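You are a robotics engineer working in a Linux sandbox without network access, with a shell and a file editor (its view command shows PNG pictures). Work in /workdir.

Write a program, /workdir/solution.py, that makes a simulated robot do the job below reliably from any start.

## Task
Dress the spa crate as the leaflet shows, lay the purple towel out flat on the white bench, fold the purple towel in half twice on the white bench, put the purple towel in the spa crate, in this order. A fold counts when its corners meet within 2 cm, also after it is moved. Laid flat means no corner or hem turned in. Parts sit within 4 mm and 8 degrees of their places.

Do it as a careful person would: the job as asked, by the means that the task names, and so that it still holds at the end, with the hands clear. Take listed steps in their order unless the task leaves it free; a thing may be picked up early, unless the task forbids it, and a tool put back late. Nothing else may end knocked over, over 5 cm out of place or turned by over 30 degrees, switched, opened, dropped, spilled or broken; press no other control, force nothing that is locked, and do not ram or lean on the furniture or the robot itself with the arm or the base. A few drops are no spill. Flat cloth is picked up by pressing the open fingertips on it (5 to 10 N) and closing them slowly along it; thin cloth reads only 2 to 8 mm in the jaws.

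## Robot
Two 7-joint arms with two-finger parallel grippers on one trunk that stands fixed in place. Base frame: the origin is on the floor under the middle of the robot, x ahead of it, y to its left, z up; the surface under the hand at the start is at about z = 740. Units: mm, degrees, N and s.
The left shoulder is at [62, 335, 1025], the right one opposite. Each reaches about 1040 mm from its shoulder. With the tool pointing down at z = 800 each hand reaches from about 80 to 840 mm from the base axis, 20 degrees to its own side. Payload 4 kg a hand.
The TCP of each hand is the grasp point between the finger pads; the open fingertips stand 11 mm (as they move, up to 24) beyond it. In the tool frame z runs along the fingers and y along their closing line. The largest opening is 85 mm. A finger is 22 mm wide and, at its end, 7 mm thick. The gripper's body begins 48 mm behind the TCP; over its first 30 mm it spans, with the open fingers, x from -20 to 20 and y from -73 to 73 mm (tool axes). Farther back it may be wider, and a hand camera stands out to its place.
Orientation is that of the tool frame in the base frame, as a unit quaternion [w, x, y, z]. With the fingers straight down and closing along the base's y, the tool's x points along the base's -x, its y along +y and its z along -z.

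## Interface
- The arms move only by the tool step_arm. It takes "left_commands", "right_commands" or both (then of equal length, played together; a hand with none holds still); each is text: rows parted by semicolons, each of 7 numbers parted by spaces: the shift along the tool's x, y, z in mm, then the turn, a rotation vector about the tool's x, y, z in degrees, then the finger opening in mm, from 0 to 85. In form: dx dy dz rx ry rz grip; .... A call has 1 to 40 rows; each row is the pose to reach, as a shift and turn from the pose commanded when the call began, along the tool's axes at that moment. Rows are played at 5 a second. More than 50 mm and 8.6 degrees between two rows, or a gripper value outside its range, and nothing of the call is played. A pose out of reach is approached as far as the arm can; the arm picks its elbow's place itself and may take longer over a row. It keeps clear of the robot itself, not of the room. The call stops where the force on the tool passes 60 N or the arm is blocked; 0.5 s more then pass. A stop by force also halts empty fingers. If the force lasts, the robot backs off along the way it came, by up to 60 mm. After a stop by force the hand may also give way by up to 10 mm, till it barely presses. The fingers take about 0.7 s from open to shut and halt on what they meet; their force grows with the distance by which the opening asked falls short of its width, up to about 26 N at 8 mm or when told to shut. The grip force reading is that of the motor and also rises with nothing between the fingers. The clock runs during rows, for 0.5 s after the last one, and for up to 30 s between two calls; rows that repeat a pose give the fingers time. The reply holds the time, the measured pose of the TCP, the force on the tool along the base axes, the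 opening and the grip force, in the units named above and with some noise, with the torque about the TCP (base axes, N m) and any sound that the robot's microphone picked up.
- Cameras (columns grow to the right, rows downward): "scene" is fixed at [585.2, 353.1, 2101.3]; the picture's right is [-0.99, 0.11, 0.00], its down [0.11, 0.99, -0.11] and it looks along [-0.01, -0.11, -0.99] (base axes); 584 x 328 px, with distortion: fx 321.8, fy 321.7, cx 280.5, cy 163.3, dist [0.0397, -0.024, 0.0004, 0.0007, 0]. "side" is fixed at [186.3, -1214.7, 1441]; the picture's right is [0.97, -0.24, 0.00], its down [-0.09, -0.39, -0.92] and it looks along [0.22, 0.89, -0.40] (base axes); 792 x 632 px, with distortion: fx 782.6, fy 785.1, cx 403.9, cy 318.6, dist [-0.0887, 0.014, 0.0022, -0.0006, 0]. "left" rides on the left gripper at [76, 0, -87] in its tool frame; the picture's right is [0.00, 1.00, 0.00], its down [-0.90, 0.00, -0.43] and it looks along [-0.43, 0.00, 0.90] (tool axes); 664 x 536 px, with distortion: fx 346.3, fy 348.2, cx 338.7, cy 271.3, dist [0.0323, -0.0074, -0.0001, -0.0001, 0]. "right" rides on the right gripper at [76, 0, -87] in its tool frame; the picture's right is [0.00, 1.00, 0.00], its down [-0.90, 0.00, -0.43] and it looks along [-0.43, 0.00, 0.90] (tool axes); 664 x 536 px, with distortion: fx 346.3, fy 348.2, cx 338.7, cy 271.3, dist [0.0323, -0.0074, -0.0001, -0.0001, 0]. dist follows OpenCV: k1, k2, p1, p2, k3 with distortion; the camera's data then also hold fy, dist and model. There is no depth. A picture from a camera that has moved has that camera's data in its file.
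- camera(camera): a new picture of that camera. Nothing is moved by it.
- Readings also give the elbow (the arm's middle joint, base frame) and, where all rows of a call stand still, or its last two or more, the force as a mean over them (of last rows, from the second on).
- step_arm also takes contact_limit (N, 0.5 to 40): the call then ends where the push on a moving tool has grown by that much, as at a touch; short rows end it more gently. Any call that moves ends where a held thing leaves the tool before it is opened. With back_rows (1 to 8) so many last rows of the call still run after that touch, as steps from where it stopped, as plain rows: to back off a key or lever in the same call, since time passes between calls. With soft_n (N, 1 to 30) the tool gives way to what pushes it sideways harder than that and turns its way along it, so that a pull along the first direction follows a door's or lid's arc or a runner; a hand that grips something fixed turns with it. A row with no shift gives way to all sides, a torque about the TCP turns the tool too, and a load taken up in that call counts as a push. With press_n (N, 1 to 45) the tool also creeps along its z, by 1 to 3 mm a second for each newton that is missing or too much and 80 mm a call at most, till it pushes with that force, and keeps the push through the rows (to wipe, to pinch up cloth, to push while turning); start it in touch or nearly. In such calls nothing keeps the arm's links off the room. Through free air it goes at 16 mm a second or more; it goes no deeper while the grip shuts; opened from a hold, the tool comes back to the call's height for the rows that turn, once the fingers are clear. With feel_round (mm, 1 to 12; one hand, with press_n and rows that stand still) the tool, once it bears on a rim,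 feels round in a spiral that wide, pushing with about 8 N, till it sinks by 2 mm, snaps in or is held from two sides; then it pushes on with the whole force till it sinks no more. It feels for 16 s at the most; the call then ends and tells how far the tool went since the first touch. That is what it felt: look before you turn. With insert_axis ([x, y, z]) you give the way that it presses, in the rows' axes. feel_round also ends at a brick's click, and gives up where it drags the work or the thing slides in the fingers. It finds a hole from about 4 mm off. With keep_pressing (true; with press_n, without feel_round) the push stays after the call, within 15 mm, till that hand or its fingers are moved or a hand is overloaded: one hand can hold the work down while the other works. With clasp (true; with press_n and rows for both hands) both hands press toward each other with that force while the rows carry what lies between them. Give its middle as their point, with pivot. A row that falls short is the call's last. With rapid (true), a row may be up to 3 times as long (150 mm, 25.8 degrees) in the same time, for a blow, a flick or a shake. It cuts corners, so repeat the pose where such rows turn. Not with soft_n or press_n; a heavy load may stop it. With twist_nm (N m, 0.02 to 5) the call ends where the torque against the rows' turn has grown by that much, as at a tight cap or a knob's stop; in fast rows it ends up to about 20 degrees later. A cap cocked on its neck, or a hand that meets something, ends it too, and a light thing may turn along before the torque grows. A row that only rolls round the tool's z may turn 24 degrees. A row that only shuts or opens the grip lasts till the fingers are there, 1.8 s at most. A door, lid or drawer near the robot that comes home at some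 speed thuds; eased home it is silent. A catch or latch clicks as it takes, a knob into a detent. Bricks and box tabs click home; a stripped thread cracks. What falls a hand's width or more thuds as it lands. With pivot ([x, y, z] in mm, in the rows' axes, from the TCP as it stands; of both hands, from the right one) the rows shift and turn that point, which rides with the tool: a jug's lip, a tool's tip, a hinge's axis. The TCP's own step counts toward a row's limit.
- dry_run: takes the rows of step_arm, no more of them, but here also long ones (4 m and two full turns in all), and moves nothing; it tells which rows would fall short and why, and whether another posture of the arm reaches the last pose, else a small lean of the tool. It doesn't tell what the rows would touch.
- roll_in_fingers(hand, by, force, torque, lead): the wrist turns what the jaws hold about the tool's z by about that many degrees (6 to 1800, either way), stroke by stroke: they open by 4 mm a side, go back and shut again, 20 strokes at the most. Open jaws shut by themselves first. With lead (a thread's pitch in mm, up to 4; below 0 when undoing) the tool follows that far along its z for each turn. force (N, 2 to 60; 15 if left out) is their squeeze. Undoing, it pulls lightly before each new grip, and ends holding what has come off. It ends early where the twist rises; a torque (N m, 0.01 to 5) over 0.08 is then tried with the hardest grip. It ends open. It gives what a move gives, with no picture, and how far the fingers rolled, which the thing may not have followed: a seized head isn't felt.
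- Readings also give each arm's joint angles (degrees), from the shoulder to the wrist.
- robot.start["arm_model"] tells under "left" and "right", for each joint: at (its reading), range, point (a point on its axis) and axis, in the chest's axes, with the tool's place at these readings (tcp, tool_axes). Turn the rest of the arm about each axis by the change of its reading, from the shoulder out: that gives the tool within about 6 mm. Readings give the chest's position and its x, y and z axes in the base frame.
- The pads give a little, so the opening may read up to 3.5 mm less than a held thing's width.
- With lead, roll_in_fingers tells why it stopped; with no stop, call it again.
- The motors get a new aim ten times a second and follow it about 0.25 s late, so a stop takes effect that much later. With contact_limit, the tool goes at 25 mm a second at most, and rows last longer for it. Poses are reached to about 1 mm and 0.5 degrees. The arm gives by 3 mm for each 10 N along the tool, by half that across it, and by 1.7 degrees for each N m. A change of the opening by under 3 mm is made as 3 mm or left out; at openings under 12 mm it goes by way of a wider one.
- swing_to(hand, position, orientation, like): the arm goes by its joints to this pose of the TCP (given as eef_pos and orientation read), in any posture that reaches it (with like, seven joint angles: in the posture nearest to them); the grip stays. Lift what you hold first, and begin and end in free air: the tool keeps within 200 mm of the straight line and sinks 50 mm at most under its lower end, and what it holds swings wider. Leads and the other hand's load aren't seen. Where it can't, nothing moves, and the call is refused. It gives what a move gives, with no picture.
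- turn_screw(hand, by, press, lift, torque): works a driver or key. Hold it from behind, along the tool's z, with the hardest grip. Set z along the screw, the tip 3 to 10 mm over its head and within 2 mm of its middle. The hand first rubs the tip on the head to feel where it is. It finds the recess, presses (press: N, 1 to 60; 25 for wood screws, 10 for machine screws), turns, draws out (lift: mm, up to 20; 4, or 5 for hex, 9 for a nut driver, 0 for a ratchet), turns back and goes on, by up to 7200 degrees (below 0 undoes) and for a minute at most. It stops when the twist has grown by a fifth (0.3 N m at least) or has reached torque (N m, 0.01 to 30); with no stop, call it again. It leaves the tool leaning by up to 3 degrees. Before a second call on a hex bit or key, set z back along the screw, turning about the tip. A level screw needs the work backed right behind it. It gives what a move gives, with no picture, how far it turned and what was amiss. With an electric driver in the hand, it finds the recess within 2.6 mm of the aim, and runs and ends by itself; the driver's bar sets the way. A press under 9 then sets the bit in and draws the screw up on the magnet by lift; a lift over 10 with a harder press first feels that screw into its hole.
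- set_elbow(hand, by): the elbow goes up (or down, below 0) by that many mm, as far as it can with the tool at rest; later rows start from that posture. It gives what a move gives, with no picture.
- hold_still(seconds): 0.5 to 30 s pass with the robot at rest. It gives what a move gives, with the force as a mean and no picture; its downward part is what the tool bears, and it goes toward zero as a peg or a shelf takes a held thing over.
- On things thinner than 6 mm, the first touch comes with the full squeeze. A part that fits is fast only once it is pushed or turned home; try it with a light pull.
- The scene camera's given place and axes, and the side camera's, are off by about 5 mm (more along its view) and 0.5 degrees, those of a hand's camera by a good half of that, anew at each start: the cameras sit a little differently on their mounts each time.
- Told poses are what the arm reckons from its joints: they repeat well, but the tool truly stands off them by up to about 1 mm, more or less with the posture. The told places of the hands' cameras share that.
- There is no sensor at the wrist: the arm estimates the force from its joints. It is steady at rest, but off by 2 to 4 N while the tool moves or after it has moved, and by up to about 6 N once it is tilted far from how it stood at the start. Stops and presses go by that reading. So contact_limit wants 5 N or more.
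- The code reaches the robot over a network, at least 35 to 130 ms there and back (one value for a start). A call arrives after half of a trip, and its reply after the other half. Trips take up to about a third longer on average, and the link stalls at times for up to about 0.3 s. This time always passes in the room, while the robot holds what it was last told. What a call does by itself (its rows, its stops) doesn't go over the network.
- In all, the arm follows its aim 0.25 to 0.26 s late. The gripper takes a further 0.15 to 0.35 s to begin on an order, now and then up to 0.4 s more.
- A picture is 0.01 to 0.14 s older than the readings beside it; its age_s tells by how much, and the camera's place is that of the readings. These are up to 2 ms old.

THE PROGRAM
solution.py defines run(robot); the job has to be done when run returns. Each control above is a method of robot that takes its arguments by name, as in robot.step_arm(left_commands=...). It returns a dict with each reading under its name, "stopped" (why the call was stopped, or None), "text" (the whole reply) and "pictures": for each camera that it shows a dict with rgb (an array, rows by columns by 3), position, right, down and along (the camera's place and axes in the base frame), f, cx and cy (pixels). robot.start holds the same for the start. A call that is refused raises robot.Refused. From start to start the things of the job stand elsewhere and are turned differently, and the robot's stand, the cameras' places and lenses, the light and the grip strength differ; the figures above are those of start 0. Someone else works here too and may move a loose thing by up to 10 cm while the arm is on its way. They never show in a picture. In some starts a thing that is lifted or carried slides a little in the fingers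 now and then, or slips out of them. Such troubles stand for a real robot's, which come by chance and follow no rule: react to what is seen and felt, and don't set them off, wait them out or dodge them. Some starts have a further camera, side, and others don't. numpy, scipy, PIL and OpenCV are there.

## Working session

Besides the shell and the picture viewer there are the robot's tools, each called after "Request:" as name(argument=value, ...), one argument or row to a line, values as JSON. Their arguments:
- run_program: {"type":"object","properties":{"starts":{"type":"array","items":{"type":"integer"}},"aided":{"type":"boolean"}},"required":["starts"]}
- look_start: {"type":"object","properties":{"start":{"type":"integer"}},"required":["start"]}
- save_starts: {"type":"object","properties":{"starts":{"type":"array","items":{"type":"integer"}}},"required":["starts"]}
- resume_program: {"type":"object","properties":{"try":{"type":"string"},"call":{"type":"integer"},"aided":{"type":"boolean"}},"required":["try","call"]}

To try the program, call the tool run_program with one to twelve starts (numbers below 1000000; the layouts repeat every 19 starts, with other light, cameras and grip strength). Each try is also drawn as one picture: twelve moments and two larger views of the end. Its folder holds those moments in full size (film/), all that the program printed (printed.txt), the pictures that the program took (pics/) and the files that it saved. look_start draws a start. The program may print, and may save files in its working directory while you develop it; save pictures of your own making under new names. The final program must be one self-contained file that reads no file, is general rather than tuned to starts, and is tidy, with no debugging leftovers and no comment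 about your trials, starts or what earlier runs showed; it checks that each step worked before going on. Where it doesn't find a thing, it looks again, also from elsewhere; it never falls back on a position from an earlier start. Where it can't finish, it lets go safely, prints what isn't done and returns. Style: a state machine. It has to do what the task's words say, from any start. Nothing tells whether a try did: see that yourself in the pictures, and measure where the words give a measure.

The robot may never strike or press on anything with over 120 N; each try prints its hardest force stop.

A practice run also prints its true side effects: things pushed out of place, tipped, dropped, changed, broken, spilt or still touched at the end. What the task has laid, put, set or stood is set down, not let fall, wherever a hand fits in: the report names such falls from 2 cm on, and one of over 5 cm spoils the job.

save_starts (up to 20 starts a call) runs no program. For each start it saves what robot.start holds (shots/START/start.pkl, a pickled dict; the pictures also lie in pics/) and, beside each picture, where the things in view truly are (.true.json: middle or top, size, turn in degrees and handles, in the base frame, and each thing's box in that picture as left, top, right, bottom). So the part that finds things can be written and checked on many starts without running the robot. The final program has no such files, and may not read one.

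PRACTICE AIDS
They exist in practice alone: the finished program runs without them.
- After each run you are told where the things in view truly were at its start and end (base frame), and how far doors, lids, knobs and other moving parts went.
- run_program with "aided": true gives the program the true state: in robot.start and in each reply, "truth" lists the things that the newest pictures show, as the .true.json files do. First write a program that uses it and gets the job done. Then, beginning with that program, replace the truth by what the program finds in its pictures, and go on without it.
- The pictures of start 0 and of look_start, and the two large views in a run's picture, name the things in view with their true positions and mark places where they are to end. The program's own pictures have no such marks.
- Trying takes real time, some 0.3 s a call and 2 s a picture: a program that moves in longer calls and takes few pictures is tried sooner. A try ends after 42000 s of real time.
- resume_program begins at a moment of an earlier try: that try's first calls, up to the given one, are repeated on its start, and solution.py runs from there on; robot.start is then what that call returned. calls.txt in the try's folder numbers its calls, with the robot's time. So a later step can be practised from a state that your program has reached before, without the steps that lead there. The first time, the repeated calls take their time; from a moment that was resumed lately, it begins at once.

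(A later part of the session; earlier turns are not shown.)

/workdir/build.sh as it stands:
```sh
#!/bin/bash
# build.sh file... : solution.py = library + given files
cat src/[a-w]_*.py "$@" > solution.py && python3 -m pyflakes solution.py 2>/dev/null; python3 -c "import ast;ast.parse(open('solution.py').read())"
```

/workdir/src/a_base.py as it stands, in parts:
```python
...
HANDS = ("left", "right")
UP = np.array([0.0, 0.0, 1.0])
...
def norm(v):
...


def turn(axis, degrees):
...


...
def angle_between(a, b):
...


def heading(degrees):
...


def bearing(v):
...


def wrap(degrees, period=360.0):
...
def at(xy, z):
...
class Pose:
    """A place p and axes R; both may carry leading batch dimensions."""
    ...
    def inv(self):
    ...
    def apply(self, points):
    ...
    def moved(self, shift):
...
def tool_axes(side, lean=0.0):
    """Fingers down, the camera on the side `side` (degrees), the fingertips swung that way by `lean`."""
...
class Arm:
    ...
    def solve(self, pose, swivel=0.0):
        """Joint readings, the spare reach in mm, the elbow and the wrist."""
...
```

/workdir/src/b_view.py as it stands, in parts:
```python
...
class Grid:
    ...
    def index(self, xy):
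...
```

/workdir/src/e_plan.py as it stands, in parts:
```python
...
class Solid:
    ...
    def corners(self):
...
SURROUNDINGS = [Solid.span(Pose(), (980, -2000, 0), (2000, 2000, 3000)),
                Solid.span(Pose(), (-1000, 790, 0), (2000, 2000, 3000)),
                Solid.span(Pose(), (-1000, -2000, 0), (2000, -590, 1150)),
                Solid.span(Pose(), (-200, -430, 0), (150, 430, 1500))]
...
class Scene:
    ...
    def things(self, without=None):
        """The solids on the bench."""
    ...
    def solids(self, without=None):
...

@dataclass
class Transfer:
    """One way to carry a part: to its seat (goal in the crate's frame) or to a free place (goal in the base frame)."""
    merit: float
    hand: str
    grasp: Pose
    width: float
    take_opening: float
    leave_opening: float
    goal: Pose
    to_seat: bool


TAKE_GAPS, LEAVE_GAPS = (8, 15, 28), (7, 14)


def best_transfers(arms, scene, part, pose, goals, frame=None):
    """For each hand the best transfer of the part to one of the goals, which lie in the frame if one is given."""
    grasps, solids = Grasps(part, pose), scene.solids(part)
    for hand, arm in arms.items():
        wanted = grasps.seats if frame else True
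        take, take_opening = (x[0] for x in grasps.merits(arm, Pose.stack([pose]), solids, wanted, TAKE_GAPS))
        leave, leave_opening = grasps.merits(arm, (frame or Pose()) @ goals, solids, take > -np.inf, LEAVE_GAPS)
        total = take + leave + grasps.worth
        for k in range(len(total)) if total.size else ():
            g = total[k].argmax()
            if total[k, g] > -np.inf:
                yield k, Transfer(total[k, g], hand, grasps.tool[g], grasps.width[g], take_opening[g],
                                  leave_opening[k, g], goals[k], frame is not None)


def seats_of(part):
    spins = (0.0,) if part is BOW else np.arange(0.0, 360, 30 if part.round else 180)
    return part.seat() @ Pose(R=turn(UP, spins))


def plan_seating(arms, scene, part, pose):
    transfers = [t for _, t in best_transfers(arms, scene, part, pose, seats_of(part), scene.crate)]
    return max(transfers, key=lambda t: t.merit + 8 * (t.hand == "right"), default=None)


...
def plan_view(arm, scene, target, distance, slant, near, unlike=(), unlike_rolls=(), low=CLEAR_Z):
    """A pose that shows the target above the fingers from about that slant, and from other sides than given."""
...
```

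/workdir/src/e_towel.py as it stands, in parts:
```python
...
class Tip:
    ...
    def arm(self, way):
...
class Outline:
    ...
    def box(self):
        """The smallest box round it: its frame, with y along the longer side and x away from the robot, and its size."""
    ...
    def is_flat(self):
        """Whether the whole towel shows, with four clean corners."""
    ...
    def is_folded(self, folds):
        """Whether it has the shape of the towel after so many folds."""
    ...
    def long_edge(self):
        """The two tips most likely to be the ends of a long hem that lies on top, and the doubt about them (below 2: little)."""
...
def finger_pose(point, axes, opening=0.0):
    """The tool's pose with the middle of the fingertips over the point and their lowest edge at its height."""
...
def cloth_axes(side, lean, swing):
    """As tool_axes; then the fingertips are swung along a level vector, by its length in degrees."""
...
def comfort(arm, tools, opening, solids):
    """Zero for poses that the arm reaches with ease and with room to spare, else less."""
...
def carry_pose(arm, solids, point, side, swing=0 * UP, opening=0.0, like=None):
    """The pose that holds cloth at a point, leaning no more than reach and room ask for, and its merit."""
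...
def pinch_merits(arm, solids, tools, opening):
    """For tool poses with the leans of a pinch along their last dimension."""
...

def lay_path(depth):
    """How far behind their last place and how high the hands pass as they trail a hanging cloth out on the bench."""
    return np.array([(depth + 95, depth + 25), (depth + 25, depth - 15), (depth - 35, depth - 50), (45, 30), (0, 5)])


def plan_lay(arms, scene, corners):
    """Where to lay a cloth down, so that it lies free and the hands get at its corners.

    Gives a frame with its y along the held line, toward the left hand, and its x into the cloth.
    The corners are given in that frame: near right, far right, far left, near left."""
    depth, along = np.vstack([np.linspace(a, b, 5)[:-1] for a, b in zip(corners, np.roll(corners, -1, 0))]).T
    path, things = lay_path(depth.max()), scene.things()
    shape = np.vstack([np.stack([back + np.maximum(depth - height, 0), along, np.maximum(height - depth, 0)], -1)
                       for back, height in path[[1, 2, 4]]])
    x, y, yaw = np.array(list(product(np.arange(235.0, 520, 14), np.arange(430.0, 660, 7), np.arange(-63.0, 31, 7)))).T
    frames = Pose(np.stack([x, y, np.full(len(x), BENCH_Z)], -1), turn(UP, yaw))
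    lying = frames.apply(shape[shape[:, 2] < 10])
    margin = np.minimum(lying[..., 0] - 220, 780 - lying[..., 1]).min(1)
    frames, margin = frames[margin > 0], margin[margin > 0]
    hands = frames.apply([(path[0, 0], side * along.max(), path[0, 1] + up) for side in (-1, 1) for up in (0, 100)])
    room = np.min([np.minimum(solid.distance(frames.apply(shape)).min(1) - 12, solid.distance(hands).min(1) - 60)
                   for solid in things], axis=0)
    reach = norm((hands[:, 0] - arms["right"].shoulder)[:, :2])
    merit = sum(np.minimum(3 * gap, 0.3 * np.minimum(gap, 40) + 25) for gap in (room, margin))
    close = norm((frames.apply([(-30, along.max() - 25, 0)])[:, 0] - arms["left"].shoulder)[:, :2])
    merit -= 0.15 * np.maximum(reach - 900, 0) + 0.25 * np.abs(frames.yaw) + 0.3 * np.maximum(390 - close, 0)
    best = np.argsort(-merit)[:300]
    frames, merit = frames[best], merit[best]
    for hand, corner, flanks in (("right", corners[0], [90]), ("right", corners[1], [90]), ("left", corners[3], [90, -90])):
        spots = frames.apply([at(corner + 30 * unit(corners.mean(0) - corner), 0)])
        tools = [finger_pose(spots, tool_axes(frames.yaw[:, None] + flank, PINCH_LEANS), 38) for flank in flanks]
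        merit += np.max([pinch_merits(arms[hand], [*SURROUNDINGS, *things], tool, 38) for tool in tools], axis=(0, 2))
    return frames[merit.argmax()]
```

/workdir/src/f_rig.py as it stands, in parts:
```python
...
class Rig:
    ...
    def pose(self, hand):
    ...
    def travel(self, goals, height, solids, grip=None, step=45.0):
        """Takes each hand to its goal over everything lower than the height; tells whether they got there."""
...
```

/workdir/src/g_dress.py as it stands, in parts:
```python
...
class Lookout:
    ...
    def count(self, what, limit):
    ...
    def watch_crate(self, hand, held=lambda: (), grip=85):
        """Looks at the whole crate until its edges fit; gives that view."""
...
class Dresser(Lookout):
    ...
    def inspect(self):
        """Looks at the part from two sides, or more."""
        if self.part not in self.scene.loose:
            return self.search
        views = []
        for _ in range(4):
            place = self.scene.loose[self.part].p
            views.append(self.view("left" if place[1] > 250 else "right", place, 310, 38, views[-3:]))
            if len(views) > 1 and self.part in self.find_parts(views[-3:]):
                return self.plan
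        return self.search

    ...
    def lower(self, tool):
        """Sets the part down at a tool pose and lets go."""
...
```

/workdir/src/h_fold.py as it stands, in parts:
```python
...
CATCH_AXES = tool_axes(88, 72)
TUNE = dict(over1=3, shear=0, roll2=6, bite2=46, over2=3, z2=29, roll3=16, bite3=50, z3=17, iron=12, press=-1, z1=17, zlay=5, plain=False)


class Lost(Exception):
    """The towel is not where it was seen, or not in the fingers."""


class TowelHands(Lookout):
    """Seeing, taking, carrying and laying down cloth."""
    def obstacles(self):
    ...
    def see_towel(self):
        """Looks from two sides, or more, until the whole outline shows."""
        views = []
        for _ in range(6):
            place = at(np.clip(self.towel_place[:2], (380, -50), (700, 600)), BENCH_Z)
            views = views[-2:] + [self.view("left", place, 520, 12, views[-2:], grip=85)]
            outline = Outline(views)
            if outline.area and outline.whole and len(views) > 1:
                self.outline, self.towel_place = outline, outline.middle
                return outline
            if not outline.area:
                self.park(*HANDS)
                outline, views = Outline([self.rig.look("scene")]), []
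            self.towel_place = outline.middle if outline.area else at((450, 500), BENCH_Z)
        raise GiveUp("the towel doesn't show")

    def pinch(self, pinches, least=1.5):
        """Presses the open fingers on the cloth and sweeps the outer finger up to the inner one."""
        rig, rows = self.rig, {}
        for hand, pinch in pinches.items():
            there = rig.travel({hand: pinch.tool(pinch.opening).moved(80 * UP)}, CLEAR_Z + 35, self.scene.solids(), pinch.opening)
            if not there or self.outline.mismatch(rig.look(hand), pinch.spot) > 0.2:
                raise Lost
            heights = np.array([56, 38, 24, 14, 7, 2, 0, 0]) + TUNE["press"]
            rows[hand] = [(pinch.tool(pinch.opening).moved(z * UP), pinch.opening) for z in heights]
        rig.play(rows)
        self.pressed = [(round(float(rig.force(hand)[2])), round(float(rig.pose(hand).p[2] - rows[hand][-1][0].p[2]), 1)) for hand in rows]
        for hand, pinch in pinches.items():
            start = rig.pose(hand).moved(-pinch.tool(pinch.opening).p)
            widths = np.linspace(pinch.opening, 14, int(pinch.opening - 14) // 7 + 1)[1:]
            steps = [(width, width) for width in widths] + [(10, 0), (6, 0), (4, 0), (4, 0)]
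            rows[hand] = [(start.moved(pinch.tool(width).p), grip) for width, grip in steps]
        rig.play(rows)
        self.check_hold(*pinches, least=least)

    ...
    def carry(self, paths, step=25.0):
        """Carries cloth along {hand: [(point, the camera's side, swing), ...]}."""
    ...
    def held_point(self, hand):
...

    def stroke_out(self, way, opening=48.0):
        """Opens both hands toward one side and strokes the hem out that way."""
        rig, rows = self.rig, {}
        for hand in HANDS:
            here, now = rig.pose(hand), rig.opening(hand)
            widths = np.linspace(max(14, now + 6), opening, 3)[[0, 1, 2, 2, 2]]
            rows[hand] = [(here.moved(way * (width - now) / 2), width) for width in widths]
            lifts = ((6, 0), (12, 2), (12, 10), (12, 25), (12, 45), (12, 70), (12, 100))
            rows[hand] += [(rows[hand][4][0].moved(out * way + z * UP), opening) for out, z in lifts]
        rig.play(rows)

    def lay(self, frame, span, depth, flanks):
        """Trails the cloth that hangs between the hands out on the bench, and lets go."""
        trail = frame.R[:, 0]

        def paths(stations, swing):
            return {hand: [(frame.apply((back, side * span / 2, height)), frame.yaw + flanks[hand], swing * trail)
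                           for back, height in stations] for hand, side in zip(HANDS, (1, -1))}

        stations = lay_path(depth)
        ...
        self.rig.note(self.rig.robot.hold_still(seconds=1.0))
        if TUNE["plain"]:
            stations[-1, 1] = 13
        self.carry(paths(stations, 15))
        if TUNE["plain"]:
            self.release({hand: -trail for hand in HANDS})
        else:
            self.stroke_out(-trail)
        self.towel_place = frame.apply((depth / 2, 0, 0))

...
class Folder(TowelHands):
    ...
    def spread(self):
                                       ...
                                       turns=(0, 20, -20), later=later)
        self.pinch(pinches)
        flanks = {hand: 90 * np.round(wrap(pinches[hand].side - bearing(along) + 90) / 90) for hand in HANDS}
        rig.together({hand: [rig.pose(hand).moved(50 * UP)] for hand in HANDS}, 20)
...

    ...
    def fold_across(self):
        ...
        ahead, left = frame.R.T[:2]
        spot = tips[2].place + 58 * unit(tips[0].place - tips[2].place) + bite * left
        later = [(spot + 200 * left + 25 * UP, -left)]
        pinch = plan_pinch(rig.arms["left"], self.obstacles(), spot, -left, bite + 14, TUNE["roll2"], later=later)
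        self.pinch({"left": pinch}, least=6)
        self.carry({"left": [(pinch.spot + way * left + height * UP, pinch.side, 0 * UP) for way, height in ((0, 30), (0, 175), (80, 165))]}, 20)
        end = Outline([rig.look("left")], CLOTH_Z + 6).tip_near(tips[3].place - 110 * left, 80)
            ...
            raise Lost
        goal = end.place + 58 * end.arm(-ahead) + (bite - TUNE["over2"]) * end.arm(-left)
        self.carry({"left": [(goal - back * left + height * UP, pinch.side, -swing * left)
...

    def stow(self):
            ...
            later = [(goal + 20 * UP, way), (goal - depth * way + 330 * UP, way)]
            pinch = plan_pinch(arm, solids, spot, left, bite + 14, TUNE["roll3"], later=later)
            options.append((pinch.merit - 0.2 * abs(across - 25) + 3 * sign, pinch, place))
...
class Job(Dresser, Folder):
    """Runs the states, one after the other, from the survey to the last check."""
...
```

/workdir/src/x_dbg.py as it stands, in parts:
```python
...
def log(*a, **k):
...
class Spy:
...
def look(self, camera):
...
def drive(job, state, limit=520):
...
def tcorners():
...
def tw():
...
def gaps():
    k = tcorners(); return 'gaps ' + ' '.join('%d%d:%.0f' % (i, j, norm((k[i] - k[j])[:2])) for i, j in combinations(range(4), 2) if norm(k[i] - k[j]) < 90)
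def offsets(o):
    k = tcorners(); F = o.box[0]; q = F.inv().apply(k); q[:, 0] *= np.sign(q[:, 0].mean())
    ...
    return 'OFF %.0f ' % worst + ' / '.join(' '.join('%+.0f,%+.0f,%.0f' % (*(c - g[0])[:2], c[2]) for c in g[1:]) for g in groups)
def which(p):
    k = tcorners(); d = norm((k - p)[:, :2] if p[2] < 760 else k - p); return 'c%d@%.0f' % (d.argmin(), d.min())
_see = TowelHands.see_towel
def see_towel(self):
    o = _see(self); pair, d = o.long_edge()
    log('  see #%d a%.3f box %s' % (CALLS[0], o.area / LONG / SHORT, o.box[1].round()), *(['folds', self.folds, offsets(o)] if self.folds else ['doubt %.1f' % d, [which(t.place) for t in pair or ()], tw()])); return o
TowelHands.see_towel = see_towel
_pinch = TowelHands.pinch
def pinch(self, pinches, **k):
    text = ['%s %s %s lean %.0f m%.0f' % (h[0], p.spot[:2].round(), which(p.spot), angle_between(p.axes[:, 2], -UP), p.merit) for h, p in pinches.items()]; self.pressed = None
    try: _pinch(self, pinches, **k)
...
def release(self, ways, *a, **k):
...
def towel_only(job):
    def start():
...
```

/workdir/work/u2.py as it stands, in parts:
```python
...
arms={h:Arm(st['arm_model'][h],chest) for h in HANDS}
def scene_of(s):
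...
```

View /workdir/work/a.png

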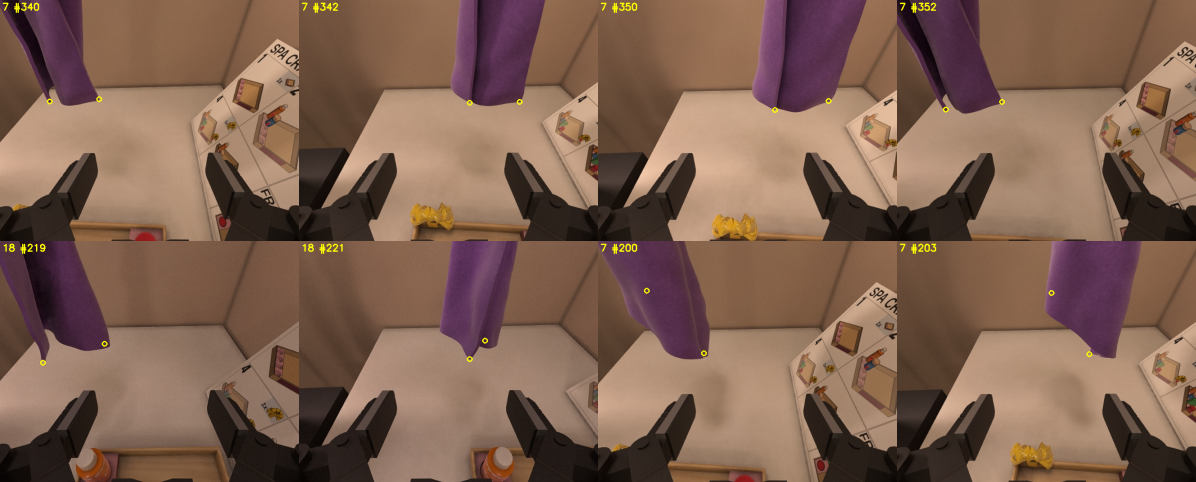

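```bash
cd /workdir; python3 - <<'EOF'
import re
p='src/e_towel.py'; s=open(p).read()
a=s.index('@dataclass\nclass Pinch'); b=s.index('def lay_path')
s=s[:a]+'''@dataclass
class Pinch:
    """One finger presses on the spot; the other comes in along the bench and turns the cloth's edge up against it.

    On a stack of layers the hand rolls as it shuts, up to `roll`, so that the pressing finger stays at the height `rest`."""
    spot: np.ndarray
    outward: np.ndarray
    opening: float
    side: float
    rest: float
    roll: float
    lean: float = 0.0
    merit: float = 0.0

    def tool(self, opening):
        roll = min(np.arcsin(min(self.rest / (opening + 5), 1)), np.radians(self.roll))
        axes = cloth_axes(self.side, self.lean, -np.degrees(roll) * self.outward)
        return finger_pose(self.spot + self.outward * np.cos(roll) * opening / 2, axes, opening)


PINCH_LEANS = np.arange(-25.0, 51, 5)


def plan_pinch(arm, solids, spot, outward, opening, rest=0.0, turns=(0,), later=()):
    """The best pinch, given the places (point, outward way) to which it will be carried."""
    options = []
    for twist, flank in product(turns, (90, -90)):
        way = turn(UP, twist) @ outward
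        side = bearing(way) + flank
        carried = sum(carry_pose(arm, solids, point, bearing(onward) + flank)[1] for point, onward in later)
        for roll in (28, 22, 16) if rest else (0,):
            pinch = Pinch(spot, way, opening, side, rest, roll, PINCH_LEANS)
            wide = pinch.tool(opening)
            stages = (wide, opening), (wide.moved(75 * UP), opening), (pinch.tool(14), 14)
            merit = np.min([comfort(arm, tools, width, solids) for tools, width in stages], axis=0)
            wrist = arm.solve(wide)[0][:, 6]
            merit += 0.5 * carried - 0.25 * np.abs(PINCH_LEANS) - 0.3 * abs(twist) - 0.02 * np.abs(wrist) - 0.3 * (28 - roll) * bool(rest)
            for _, onward in later:
                merit -= np.maximum(np.abs(wrist - arm.sign[6] * wrap(bearing(onward) - bearing(way))) - 155, 0)
            options.append(replace(pinch, lean=PINCH_LEANS[merit.argmax()], merit=merit.max()))
    return max(options, key=lambda pinch: pinch.merit)


def plan_peek(arm, solids, eye, target):
    """A pose of the tool that has its camera at the eye, facing the target as well as reach and room allow."""
    side, lean = np.array(list(product(np.arange(-180.0, 180, 15), np.arange(-30.0, 41, 5)))).T
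    tools = Pose(np.tile(eye, (len(side), 1)), tool_axes(side, lean)) @ Pose(-CAMERA.p)
    merit = comfort(arm, tools, 85, solids) - 0.5 * angle_between((tools @ CAMERA).R[..., 2], target - eye) - 0.1 * np.abs(lean)
    return tools[merit.argmax()]


'''+s[b:]
s=s.replace("merit += np.max([pinch_merits(arms[hand], [*SURROUNDINGS, *things], tool, 38) for tool in tools], axis=(0, 2))",
 "merit += np.max([comfort(arms[hand], tool, 38, [*SURROUNDINGS, *things]) - 0.25 * np.abs(PINCH_LEANS) for tool in tools], axis=(0, 2))")
open(p,'w').write(s)
EOF
grep -n "^from\|^import" src/a_base.py; grep -n -i "76\b" src/[b-e]_*.py | head; sed -n '/^def plan_view/,$p' src/e_plan.py; sed -n '/^def clearance/,/^def /p' src/e_plan.py; grep -n -A8 "^HAND\|^SURR" src/e_plan.py
```

```text
1:from collections import Counter
2:from dataclasses import dataclass, replace
3:from functools import cached_property
4:from itertools import combinations, product
6:import cv2
7:import numpy as np
8:from scipy import ndimage
9:from scipy.spatial.transform import Rotation
src/c_crate.py:50:                line(normal, half - WALL, INSERT_TOP, 15 - length, length - 15 if normal[0] else -76, -1, "blue")
src/e_plan.py:237:    tools = Pose(target - distance * gaze - axes @ (76, 0, -87), axes)
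def plan_view(arm, scene, target, distance, slant, near, unlike=(), unlike_rolls=(), low=CLEAR_Z):
    """A pose that shows the target above the fingers from about that slant, and from other sides than given."""
    side, lean, toward = np.array(list(product(np.arange(0.0, 360, 20), (0, 12, 24, 36, 48), np.arange(0.0, 360, 30)))).T
    axes = tilted(side, lean, toward)
    gaze = axes @ (-0.19, 0, 0.982)
    tools = Pose(target - distance * gaze - axes @ (76, 0, -87), axes)
    floor = Solid.span(Pose(), (0, -1000, 0), (1000, 1000, low))
    merit = np.minimum(arm.ease(tools), 22) + 3 * np.minimum(clearance(tools, 85, [floor, *scene.solids()]), 15)
    merit -= 0.6 * np.abs(angle_between(gaze, -UP) - slant) + 0.015 * norm(tools.p - near.p)
    merit -= 0.04 * angle_between(axes[:, :, 0], near.R[:, 0]) + 0.05 * np.abs(axes[:, 2, 1]) * 90
    for eye in unlike:
        merit += 30 * np.minimum(np.abs(np.cross(gaze, unit(target - eye))[:, 2]) / 0.3, 1)
    for other in unlike_rolls:
        merit += 0.3 * np.minimum(angle_between(axes[:, :, 0], other.R[:, 0]), 100)
    return tools[np.where(arm.ease(tools) > 8, merit, merit - 100).argmax()]
def clearance(tools, opening, solids, first=0):
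    """How far the hand keeps from the solids, up to 40 mm."""
    middles, radii = hand_balls(opening)
    points, room = tools.apply(middles)[..., first:, :], np.full(tools.p.shape[:-1], 40.0)
    for solid in solids:
        if room.size and solid.distance(tools.p).min() < 420:
            room = np.minimum(room, (solid.distance(points) - radii[first:]).min(-1))
    return room


# ---------------------------------------------------------------- choosing grasps and views

class Grasps:
    """The ways to take a part as it rests: tool poses in the part's frame, the widths taken and each one's worth."""

    def __init__(self, part, pose):
        up = pose.R[2]
        if part is BOW:
            sides, leans, lifts = (90, -90), np.arange(-130.0, 131, 5), (9,)
        else:
            sides = bearing(up) + np.arange(0.0, 360, 15) if part.round else np.arange(0.0, 360, 90)
            leans, lifts = np.arange(-127.5, 128, 7.5), (0,) if up[2] > 0.7 else (0, 6, 12)
        side, lean, hold, lift = np.array(list(product(sides, leans, part.holds, lifts))).T
        tool = Pose(hold[:, None] * UP + lift[:, None] * up, tool_axes(side, lean))
        width = 2 * (np.full(len(side), part.half[0]) if part.round else np.abs(tool.R[:, :, 1]) @ part.half)
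        on_pad = tool.inv().apply(np.arange(-part.half[2], part.hull[:, 2].max(), 1.0)[:, None] * UP)
        depth = tip_reach(width)[:, None] - on_pad[..., 2]
        bearing_length = ((np.abs(on_pad[..., 0]) < 10) & (depth > 2) & (depth < 36)).sum(1)
        worth = np.minimum(bearing_length, 26) - 0.2 * hold
        if part is BOW:
            worth = 20 - np.minimum(0.4 * np.abs(np.abs(lean) - 25), 8)
        keep = (np.abs(tool.R[:, :, 1] @ up) < 0.32) & (tool.R[:, :, 2] @ up < -0.42) & (bearing_length >= 11)
        keep &= clearance(tool, width, part_solids(part, Pose()), FINGER_BALLS + 2) > 0
        ways = list(zip(tool.p[keep], tool.R[keep], width[keep], worth[keep], np.abs(lean[keep]) < (38 if part is BOW else 61)))
        if abs(up[2]) < 0.3 and part in (JAR, CANDLE, SOAP):
            for end, roll in product((UP, -UP), np.arange(-30.0, 31, 10)):
                down = -turn(UP, roll) @ unit(up * [1, 1, 0])
                ways.append((-6 * down, np.stack([np.cross(end, down), end, down], -1), 2 * part.half[2], 5, False))
        places, axes, self.width, self.worth, self.seats = map(np.array, zip(*ways))
        self.tool = Pose(places, axes)

    def merits(self, arm, poses, solids, wanted, gaps):
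        """For each pose of the part and each grasp wanted: how well the arm does it, and with what opening."""
        merit = np.full((len(poses.p), len(self.width)), -np.inf)
        opening = np.zeros(merit.shape)
        row, column = np.nonzero(np.broadcast_to(wanted, merit.shape))
        tools = poses[row] @ self.tool[column]
        ease = np.minimum(arm.ease(tools), arm.ease(tools.moved(130 * UP)) + 5)
        row, column, tools, ease = row[ease > 3], column[ease > 3], tools[ease > 3], ease[ease > 3]
        shut = clearance(tools, self.width[column], solids)
        base = 9 * np.sqrt(np.minimum(ease, 35)) - 0.15 * angle_between(tools.R[..., 2], -UP)
        for gap in gaps:
            width = np.minimum(self.width[column] + gap, 85)
            room = np.minimum(shut, clearance(tools, width, solids))
            value = np.where(room > 1, base + 10 * np.sqrt(np.clip(room, 0, 9)) + 3 * np.sqrt(gap), -np.inf)
            better = value > merit[row, column]
            merit[row[better], column[better]], opening[row[better], column[better]] = value[better], width[better]
        return merit, opening


@dataclass
class Transfer:
    """One way to carry a part: to its seat (goal in the crate's frame) or to a free place (goal in the base frame)."""
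    merit: float
    hand: str
    grasp: Pose
    width: float
    take_opening: float
    leave_opening: float
    goal: Pose
    to_seat: bool


TAKE_GAPS, LEAVE_GAPS = (8, 15, 28), (7, 14)


def best_transfers(arms, scene, part, pose, goals, frame=None):
30:SURROUNDINGS = [Solid.span(Pose(), (980, -2000, 0), (2000, 2000, 3000)),
31-                Solid.span(Pose(), (-1000, 790, 0), (2000, 2000, 3000)),
32-                Solid.span(Pose(), (-1000, -2000, 0), (2000, -590, 1150)),
33-                Solid.span(Pose(), (-200, -430, 0), (150, 430, 1500))]
34-
35-
36-def part_solids(part, pose):
37-    if part is BOW:
38-        return [Solid.span(pose, (-39, -12, -19), (39, 14, 32)), Solid.span(pose, (-8, -5, -35), (8, 8, 0))]
```

```bash
cd /workdir; sed -n '/^def hand_balls/,/^def clearance/p' src/e_plan.py | head -30; python3 - <<'EOF'
p='src/e_towel.py'; s=open(p).read()
s=s.replace("""    tools = Pose(np.tile(eye, (len(side), 1)), tool_axes(side, lean)) @ Pose(-CAMERA.p)
    merit = comfort(arm, tools, 85, solids) - 0.5 * angle_between((tools @ CAMERA).R[..., 2], target - eye) - 0.1 * np.abs(lean)
""","""    axes = tool_axes(side, lean)
    tools = Pose(eye - axes @ CAMERA_PLACE, axes)
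    merit = comfort(arm, tools, 85, solids) - 0.5 * angle_between(axes @ GAZE, target - eye) - 0.1 * np.abs(lean)
""")
open(p,'w').write(s)
p='src/e_plan.py'; s=open(p).read()
s=s.replace("gaze = axes @ (-0.19, 0, 0.982)","gaze = axes @ GAZE").replace("axes @ (76, 0, -87)","axes @ CAMERA_PLACE")
s=s.replace("def plan_view(","CAMERA_PLACE, GAZE = np.array([76.0, 0.0, -87.0]), np.array([-0.19, 0.0, 0.982])\n\n\ndef plan_view(")
open(p,'w').write(s)

p='src/h_fold.py'; s=open(p).read()
def rep(a,b,n=1):
    global s
    assert s.count(a)>=1,a
    s=s.replace(a,b)
rep(s[s.index('TUNE = dict'):s.index('\n\n\nclass Lost')],"TUNE = dict(over1=3, shear=0, rest2=7, bite2=58, over2=-5, z2=29, rest3=16, bite3=64, z3=17, z1=17, inset2=58)")
rep('''            heights = np.array([56, 38, 24, 14, 7, 2, 0, 0]) + TUNE["press"]
            rows[hand] = [(pinch.tool(pinch.opening).moved(z * UP), pinch.opening) for z in heights]''',
'''            rows[hand] = [(pinch.tool(pinch.opening).moved(z * UP), pinch.opening) for z in (55, 37, 23, 13, 6, 1, -1, -1)]''')
rep('''            start = rig.pose(hand).moved(-pinch.tool(pinch.opening).p)
            widths = np.linspace(pinch.opening, 14, int(pinch.opening - 14) // 7 + 1)[1:]
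            steps = [(width, width) for width in widths] + [(10, 0), (6, 0), (4, 0), (4, 0)]
            rows[hand] = [(start.moved(pinch.tool(width).p), grip) for width, grip in steps]''',
'''            start, shut = rig.pose(hand) @ pinch.tool(pinch.opening).inv(), 4 + 0.6 * pinch.rest
            widths = np.linspace(pinch.opening, shut + 8, int(pinch.opening - shut - 8) // 6 + 1)[1:]
            steps = [(width, width) for width in widths] + [(shut + more, 0) for more in (4, 1, 0, 0)]
            rows[hand] = [(start @ pinch.tool(width), grip) for width, grip in steps]''')
rep(s[s.index('    def stroke_out'):s.index('    def lay(self')],'')
rep('''        if TUNE["plain"]:
            stations[-1, 1] = 13
        self.carry(paths(stations, 15))
        if TUNE["plain"]:
            self.release({hand: -trail for hand in HANDS})
        else:
            self.stroke_out(-trail)
''','''        self.carry(paths(stations, 15))
        self.release({hand: -trail for hand in HANDS})
''')
rep('''        self.pinch(pinches)
        flanks =''','''        if min(pinch.merit for pinch in pinches.values()) < -50:
            return self.hang
        self.pinch(pinches)
        flanks =''')
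rep('''        for _ in range(6):
            views, held = [], self.held_point("left")''','''        for _ in range(4):
            views, held = [], self.held_point("left")''')
rep('''tips[2].place + 58 * unit''','''tips[2].place + TUNE["inset2"] * unit''')
rep('''end.place + 58 * end.arm''','''end.place + TUNE["inset2"] * end.arm''')
rep('bite + 14, TUNE["roll2"], later','bite + 13, TUNE["rest2"], later')
rep('least=6)','least=5)')
rep('((0, 30), (0, 175), (80, 165))','((0, 30), (0, 175), (120, 150))')
rep('bite + 14, TUNE["roll3"], later','bite + 13, TUNE["rest3"], later')
open(p,'w').write(s)
p='src/e_towel.py'; s=open(p).read()
rep("(45, 30), (0, 5)])","(45, 32), (0, 13)])")
open(p,'w').write(s)
p='src/x_dbg.py'; s=open(p).read()
rep("""'%s %s %s lean %.0f m%.0f' % (h[0], p.spot[:2].round(), which(p.spot), angle_between(p.axes[:, 2], -UP), p.merit)""","""'%s %s %s lean %.0f/%.0f m%.0f' % (h[0], p.spot[:2].round(), which(p.spot), p.lean, p.roll, p.merit)""")
open(p,'w').write(s)
EOF
```

```text
def hand_balls(opening):
    """Balls that fill the hand, the fingers' first: their middles in the tool's frame, and their radii."""
    half, tip = np.asarray(opening) / 2, tip_reach(np.asarray(opening))
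    finger = [(x, half + 4, tip - 3.5, 4) for x in (-7.5, 0, 7.5)]
    finger += [(x, half + r, tip - back, r) for x in (-5, 5) for back, r in ((16, 6.5), (30, 8))]
    sides = [(0, half + 13, tip - 48, 17), (0, 44 + half / 5, -65, 24), (0, 22, -68, 22), (81, 12, -97, 30)]
    balls = [(x, side * y, z, r) for group in (finger, sides) for x, y, z, r in group for side in (1, -1)]
    balls += [(0, 0, -68, 22), (50, 0, -125, 28)] + [(0, 0, z, 50) for z in range(-120, -330, -50)]
    return (np.stack([np.stack(np.broadcast_arrays(x, y, z, half)[:3], -1) for x, y, z, _ in balls], -2),
            np.array([ball[3] for ball in balls]))


def clearance(tools, opening, solids, first=0):
```

```bash
cd /workdir; python3 - <<'EOF'
p='src/x_dbg.py'; s=open(p).read()
a=s.index('def offsets(o):'); b=s.index('def which(p)')
s=s[:a]+'''LAYERS = [0, 1, 2, 3]
def pack_frame(o):
    F = o.box[0]; q = F.inv().apply(tcorners()).mean(0)
    return F.R[:, 0] * np.sign(q[0]), F.R[:, 1] * (np.sign(q[1]) if abs(q[1]) > 40 else 1)
def offsets(o):
    k = tcorners()[LAYERS]; x, y = pack_frame(o); f = lambda d, s=1: '%+.0f,%+.0f' % (d @ x, s * d @ y)
    if norm(k[0] - k[3]) > 200: return 'STRIP far %s near %s z %s' % (f(k[1] - k[0]), f(k[2] - k[3], -1), k[:, 2] - 740)
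    return 'PACK %.0f  %s z %s' % (max(norm((a - b)[:2]) for a in k for b in k), ' '.join(f(c - k[0]) for c in k[1:]), k[:, 2] - 740)
def peeks(job, o):
    x, y = pack_frame(o); c = tcorners().mean(0); ns = []
    for dx, dy, dz in ((20, 20, 230), (140, 30, 170), (40, 120, 170)):
        job.rig.travel({'left': plan_peek(job.rig.arms['left'], job.obstacles(), c + dx * x + dy * y + dz * UP, c)}, 900, job.scene.solids(), 85)
        ns.append(job.rig.look('left').n)
    log('    peeks', ns)
'''+s[b:]
s=s.replace("""    o = _see(self); pair, d = o.long_edge()
""","""    o = _see(self); pair, d = o.long_edge()
    if not self.folds and o.is_flat(): LAYERS[:] = [norm(tcorners() - o.corners()[i].place).argmin() for i in (3, 1, 0, 2)]
""").replace("""['doubt %.1f' % d, [which(t.place) for t in pair or ()], tw()])); return o""","""['doubt %.1f' % d, [which(t.place) for t in pair or ()], tw()]))
    if PEEK and self.folds == 2 and o.is_folded(2): peeks(self, o)
    return o""").replace("_see = TowelHands.see_towel","PEEK = False\n_see = TowelHands.see_towel")
s=s.replace("['folds', self.folds, offsets(o)]","[offsets(o)]")
open(p,'w').write(s)
EOF
cat > exp.py <<'EOF'
PEEK = True
def run(robot):
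    k = [1, 2, 3, 5, 6, 8, 9, 10, 12, 14, 17, 18].index(START)
    job = Job(Spy(robot)); lap = [k]
    def tune():
        TUNE['shear'] = 7 * (lap[0] % 2); TUNE['bite2'] = (58, 46)[lap[0] // 2 % 2]; log('TUNE', TUNE['shear'], TUNE['bite2'])
    def again():
        lap[0] += 3; tune(); job.watch_crate('left'); return job.fetch
    start = towel_only(job); job.check_stowed = again; tune()
    drive(job, start, 760); log('END t=%.0f' % job.rig.robot.t, tw(), gaps())
EOF
./build.sh src/x_dbg.py exp.py; python3 - <<'EOF'
exec(open('/workdir/work/u2.py').read().split("if __name__")[0])
import time
sc=scene_of(1); print([k for k in globals() if 'arm' in k.lower()])
EOF
cat work/u2.py | head -12
```

```text
['Arm', 'arms']
exec(open('/workdir/tools/common.py').read())
st=pickle.load(open('shots/0/start.pkl','rb')); chest=np.array(st['chest position'])
arms={h:Arm(st['arm_model'][h],chest) for h in HANDS}
def scene_of(s):
    T=truth(s); sc=Scene(); sc.crate=flat(T['spa crate'])
    vs=[load(f) for c in ('scene','left','right','side') for f in glob.glob(f'shots/{s}/pics/000_{c}.png')]
    lf=[t for k,t in T.items() if 'leaflet' in k and 'centre' in t]
    sc.leaflet=Pose(at(lf[0]['centre'],740),turn(UP,lf[0]['yaw'])) if lf else locate(vs, LEAFLET_MARKS, np.arange(-135.0, -44, 3))[0]
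    sc.seated={p:p.seat() for p in PARTS}
    return sc
if __name__=='__main__':
  R=arms['right']
```

```bash
cd /workdir; head -8 tools/common.py; cat > work/t1.py <<'EOF'
exec(open('/workdir/work/u2.py').read().split("if __name__")[0])
import time
sc=scene_of(1); S=[*SURROUNDINGS,*sc.things()]; t=time.time()
for y in (570,600,630):
    p=plan_pinch(arms['left'],S,at((500,y),740),heading(90),77,16); print(p.roll,p.lean,p.side,round(p.merit),[p.tool(w).p.round() for w in (77,40,14)])
p=plan_pinch(arms['right'],S,at((350,350),740),heading(180),48); print(p.roll,p.lean,p.side,p.merit,p.tool(48).p,time.time()-t)
c=at((570,650),750)
for d in ((20,20,230),(140,30,170),(40,120,170)):
    T=plan_peek(arms['left'],S,c+d,c); print(T.p.round(),T.R[:,2].round(2),T.R[:,0].round(2),comfort(arms['left'],T,85,S),angle_between(T.R@GAZE,-np.array(d,float)))
EOF
python3 work/t1.py
```

```text
import pickle, json, glob, sys, os, time
sys.path.insert(0,'/workdir/tools')
from mont import mont
for _f in sorted(glob.glob('/workdir/src/[a-w]_*.py')):
    exec(compile(open(_f).read(), _f, 'exec'))
def load(png,opening=85.,mount=Pose()):
    d=json.load(open(png[:-4]+'.json')); d['rgb']=cv2.imread(png)[...,::-1]
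    v=View(d,mount,None,opening); v.name=png
22 0.0 0.0 -3 [array([500., 610., 762.]), array([500., 597., 770.]), array([500., 586., 767.])]
16 0.0 0.0 -5 [array([500., 640., 762.]), array([500., 625., 768.]), array([500., 613., 767.])]
16 25.0 0.0 -13 [array([494., 670., 765.]), array([491., 655., 771.]), array([490., 643., 769.])]
0 10.0 90.0 -3.0052848372565553 [326.   346.33 762.71] 0.07639598846435547
[542. 622. 887.] [ 0.06  0.06 -1.  ] [0.7  0.7  0.09] 0.0 1.0603200045219987
[637. 660. 833.] [ 0.  0. -1.] [0.97 0.26 0.  ] 0.0 29.172971571897296
[610. 768. 805.] [ 0.    0.64 -0.77] [0.   0.77 0.64] -146.12698036538922 64.76262329512622
```

```bash
cd /workdir; python3 - <<'EOF'
p='src/x_dbg.py'; s=open(p).read()
s=s.replace("""((20, 20, 230), (140, 30, 170), (40, 120, 170)):
        job.rig.travel({'left': plan_peek(job.rig.arms['left'], job.obstacles(), c + dx * x + dy * y + dz * UP, c)}, 900, job.scene.solids(), 85)
""","""((10, 10, 230), (150, 20, 180), (70, 80, 190)):
        goal = plan_peek(job.rig.arms['left'], job.obstacles(), c + dx * x + dy * y + dz * UP, c)
        if comfort(job.rig.arms['left'], goal, 85, job.obstacles()) < -6: ns.append(0); continue
        job.rig.travel({'left': goal}, 900, job.scene.solids(), 85)
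""")
open(p,'w').write(s)
EOF
./build.sh src/x_dbg.py exp.py; python3 -m py_compile solution.py
```

```text
(no output)
```

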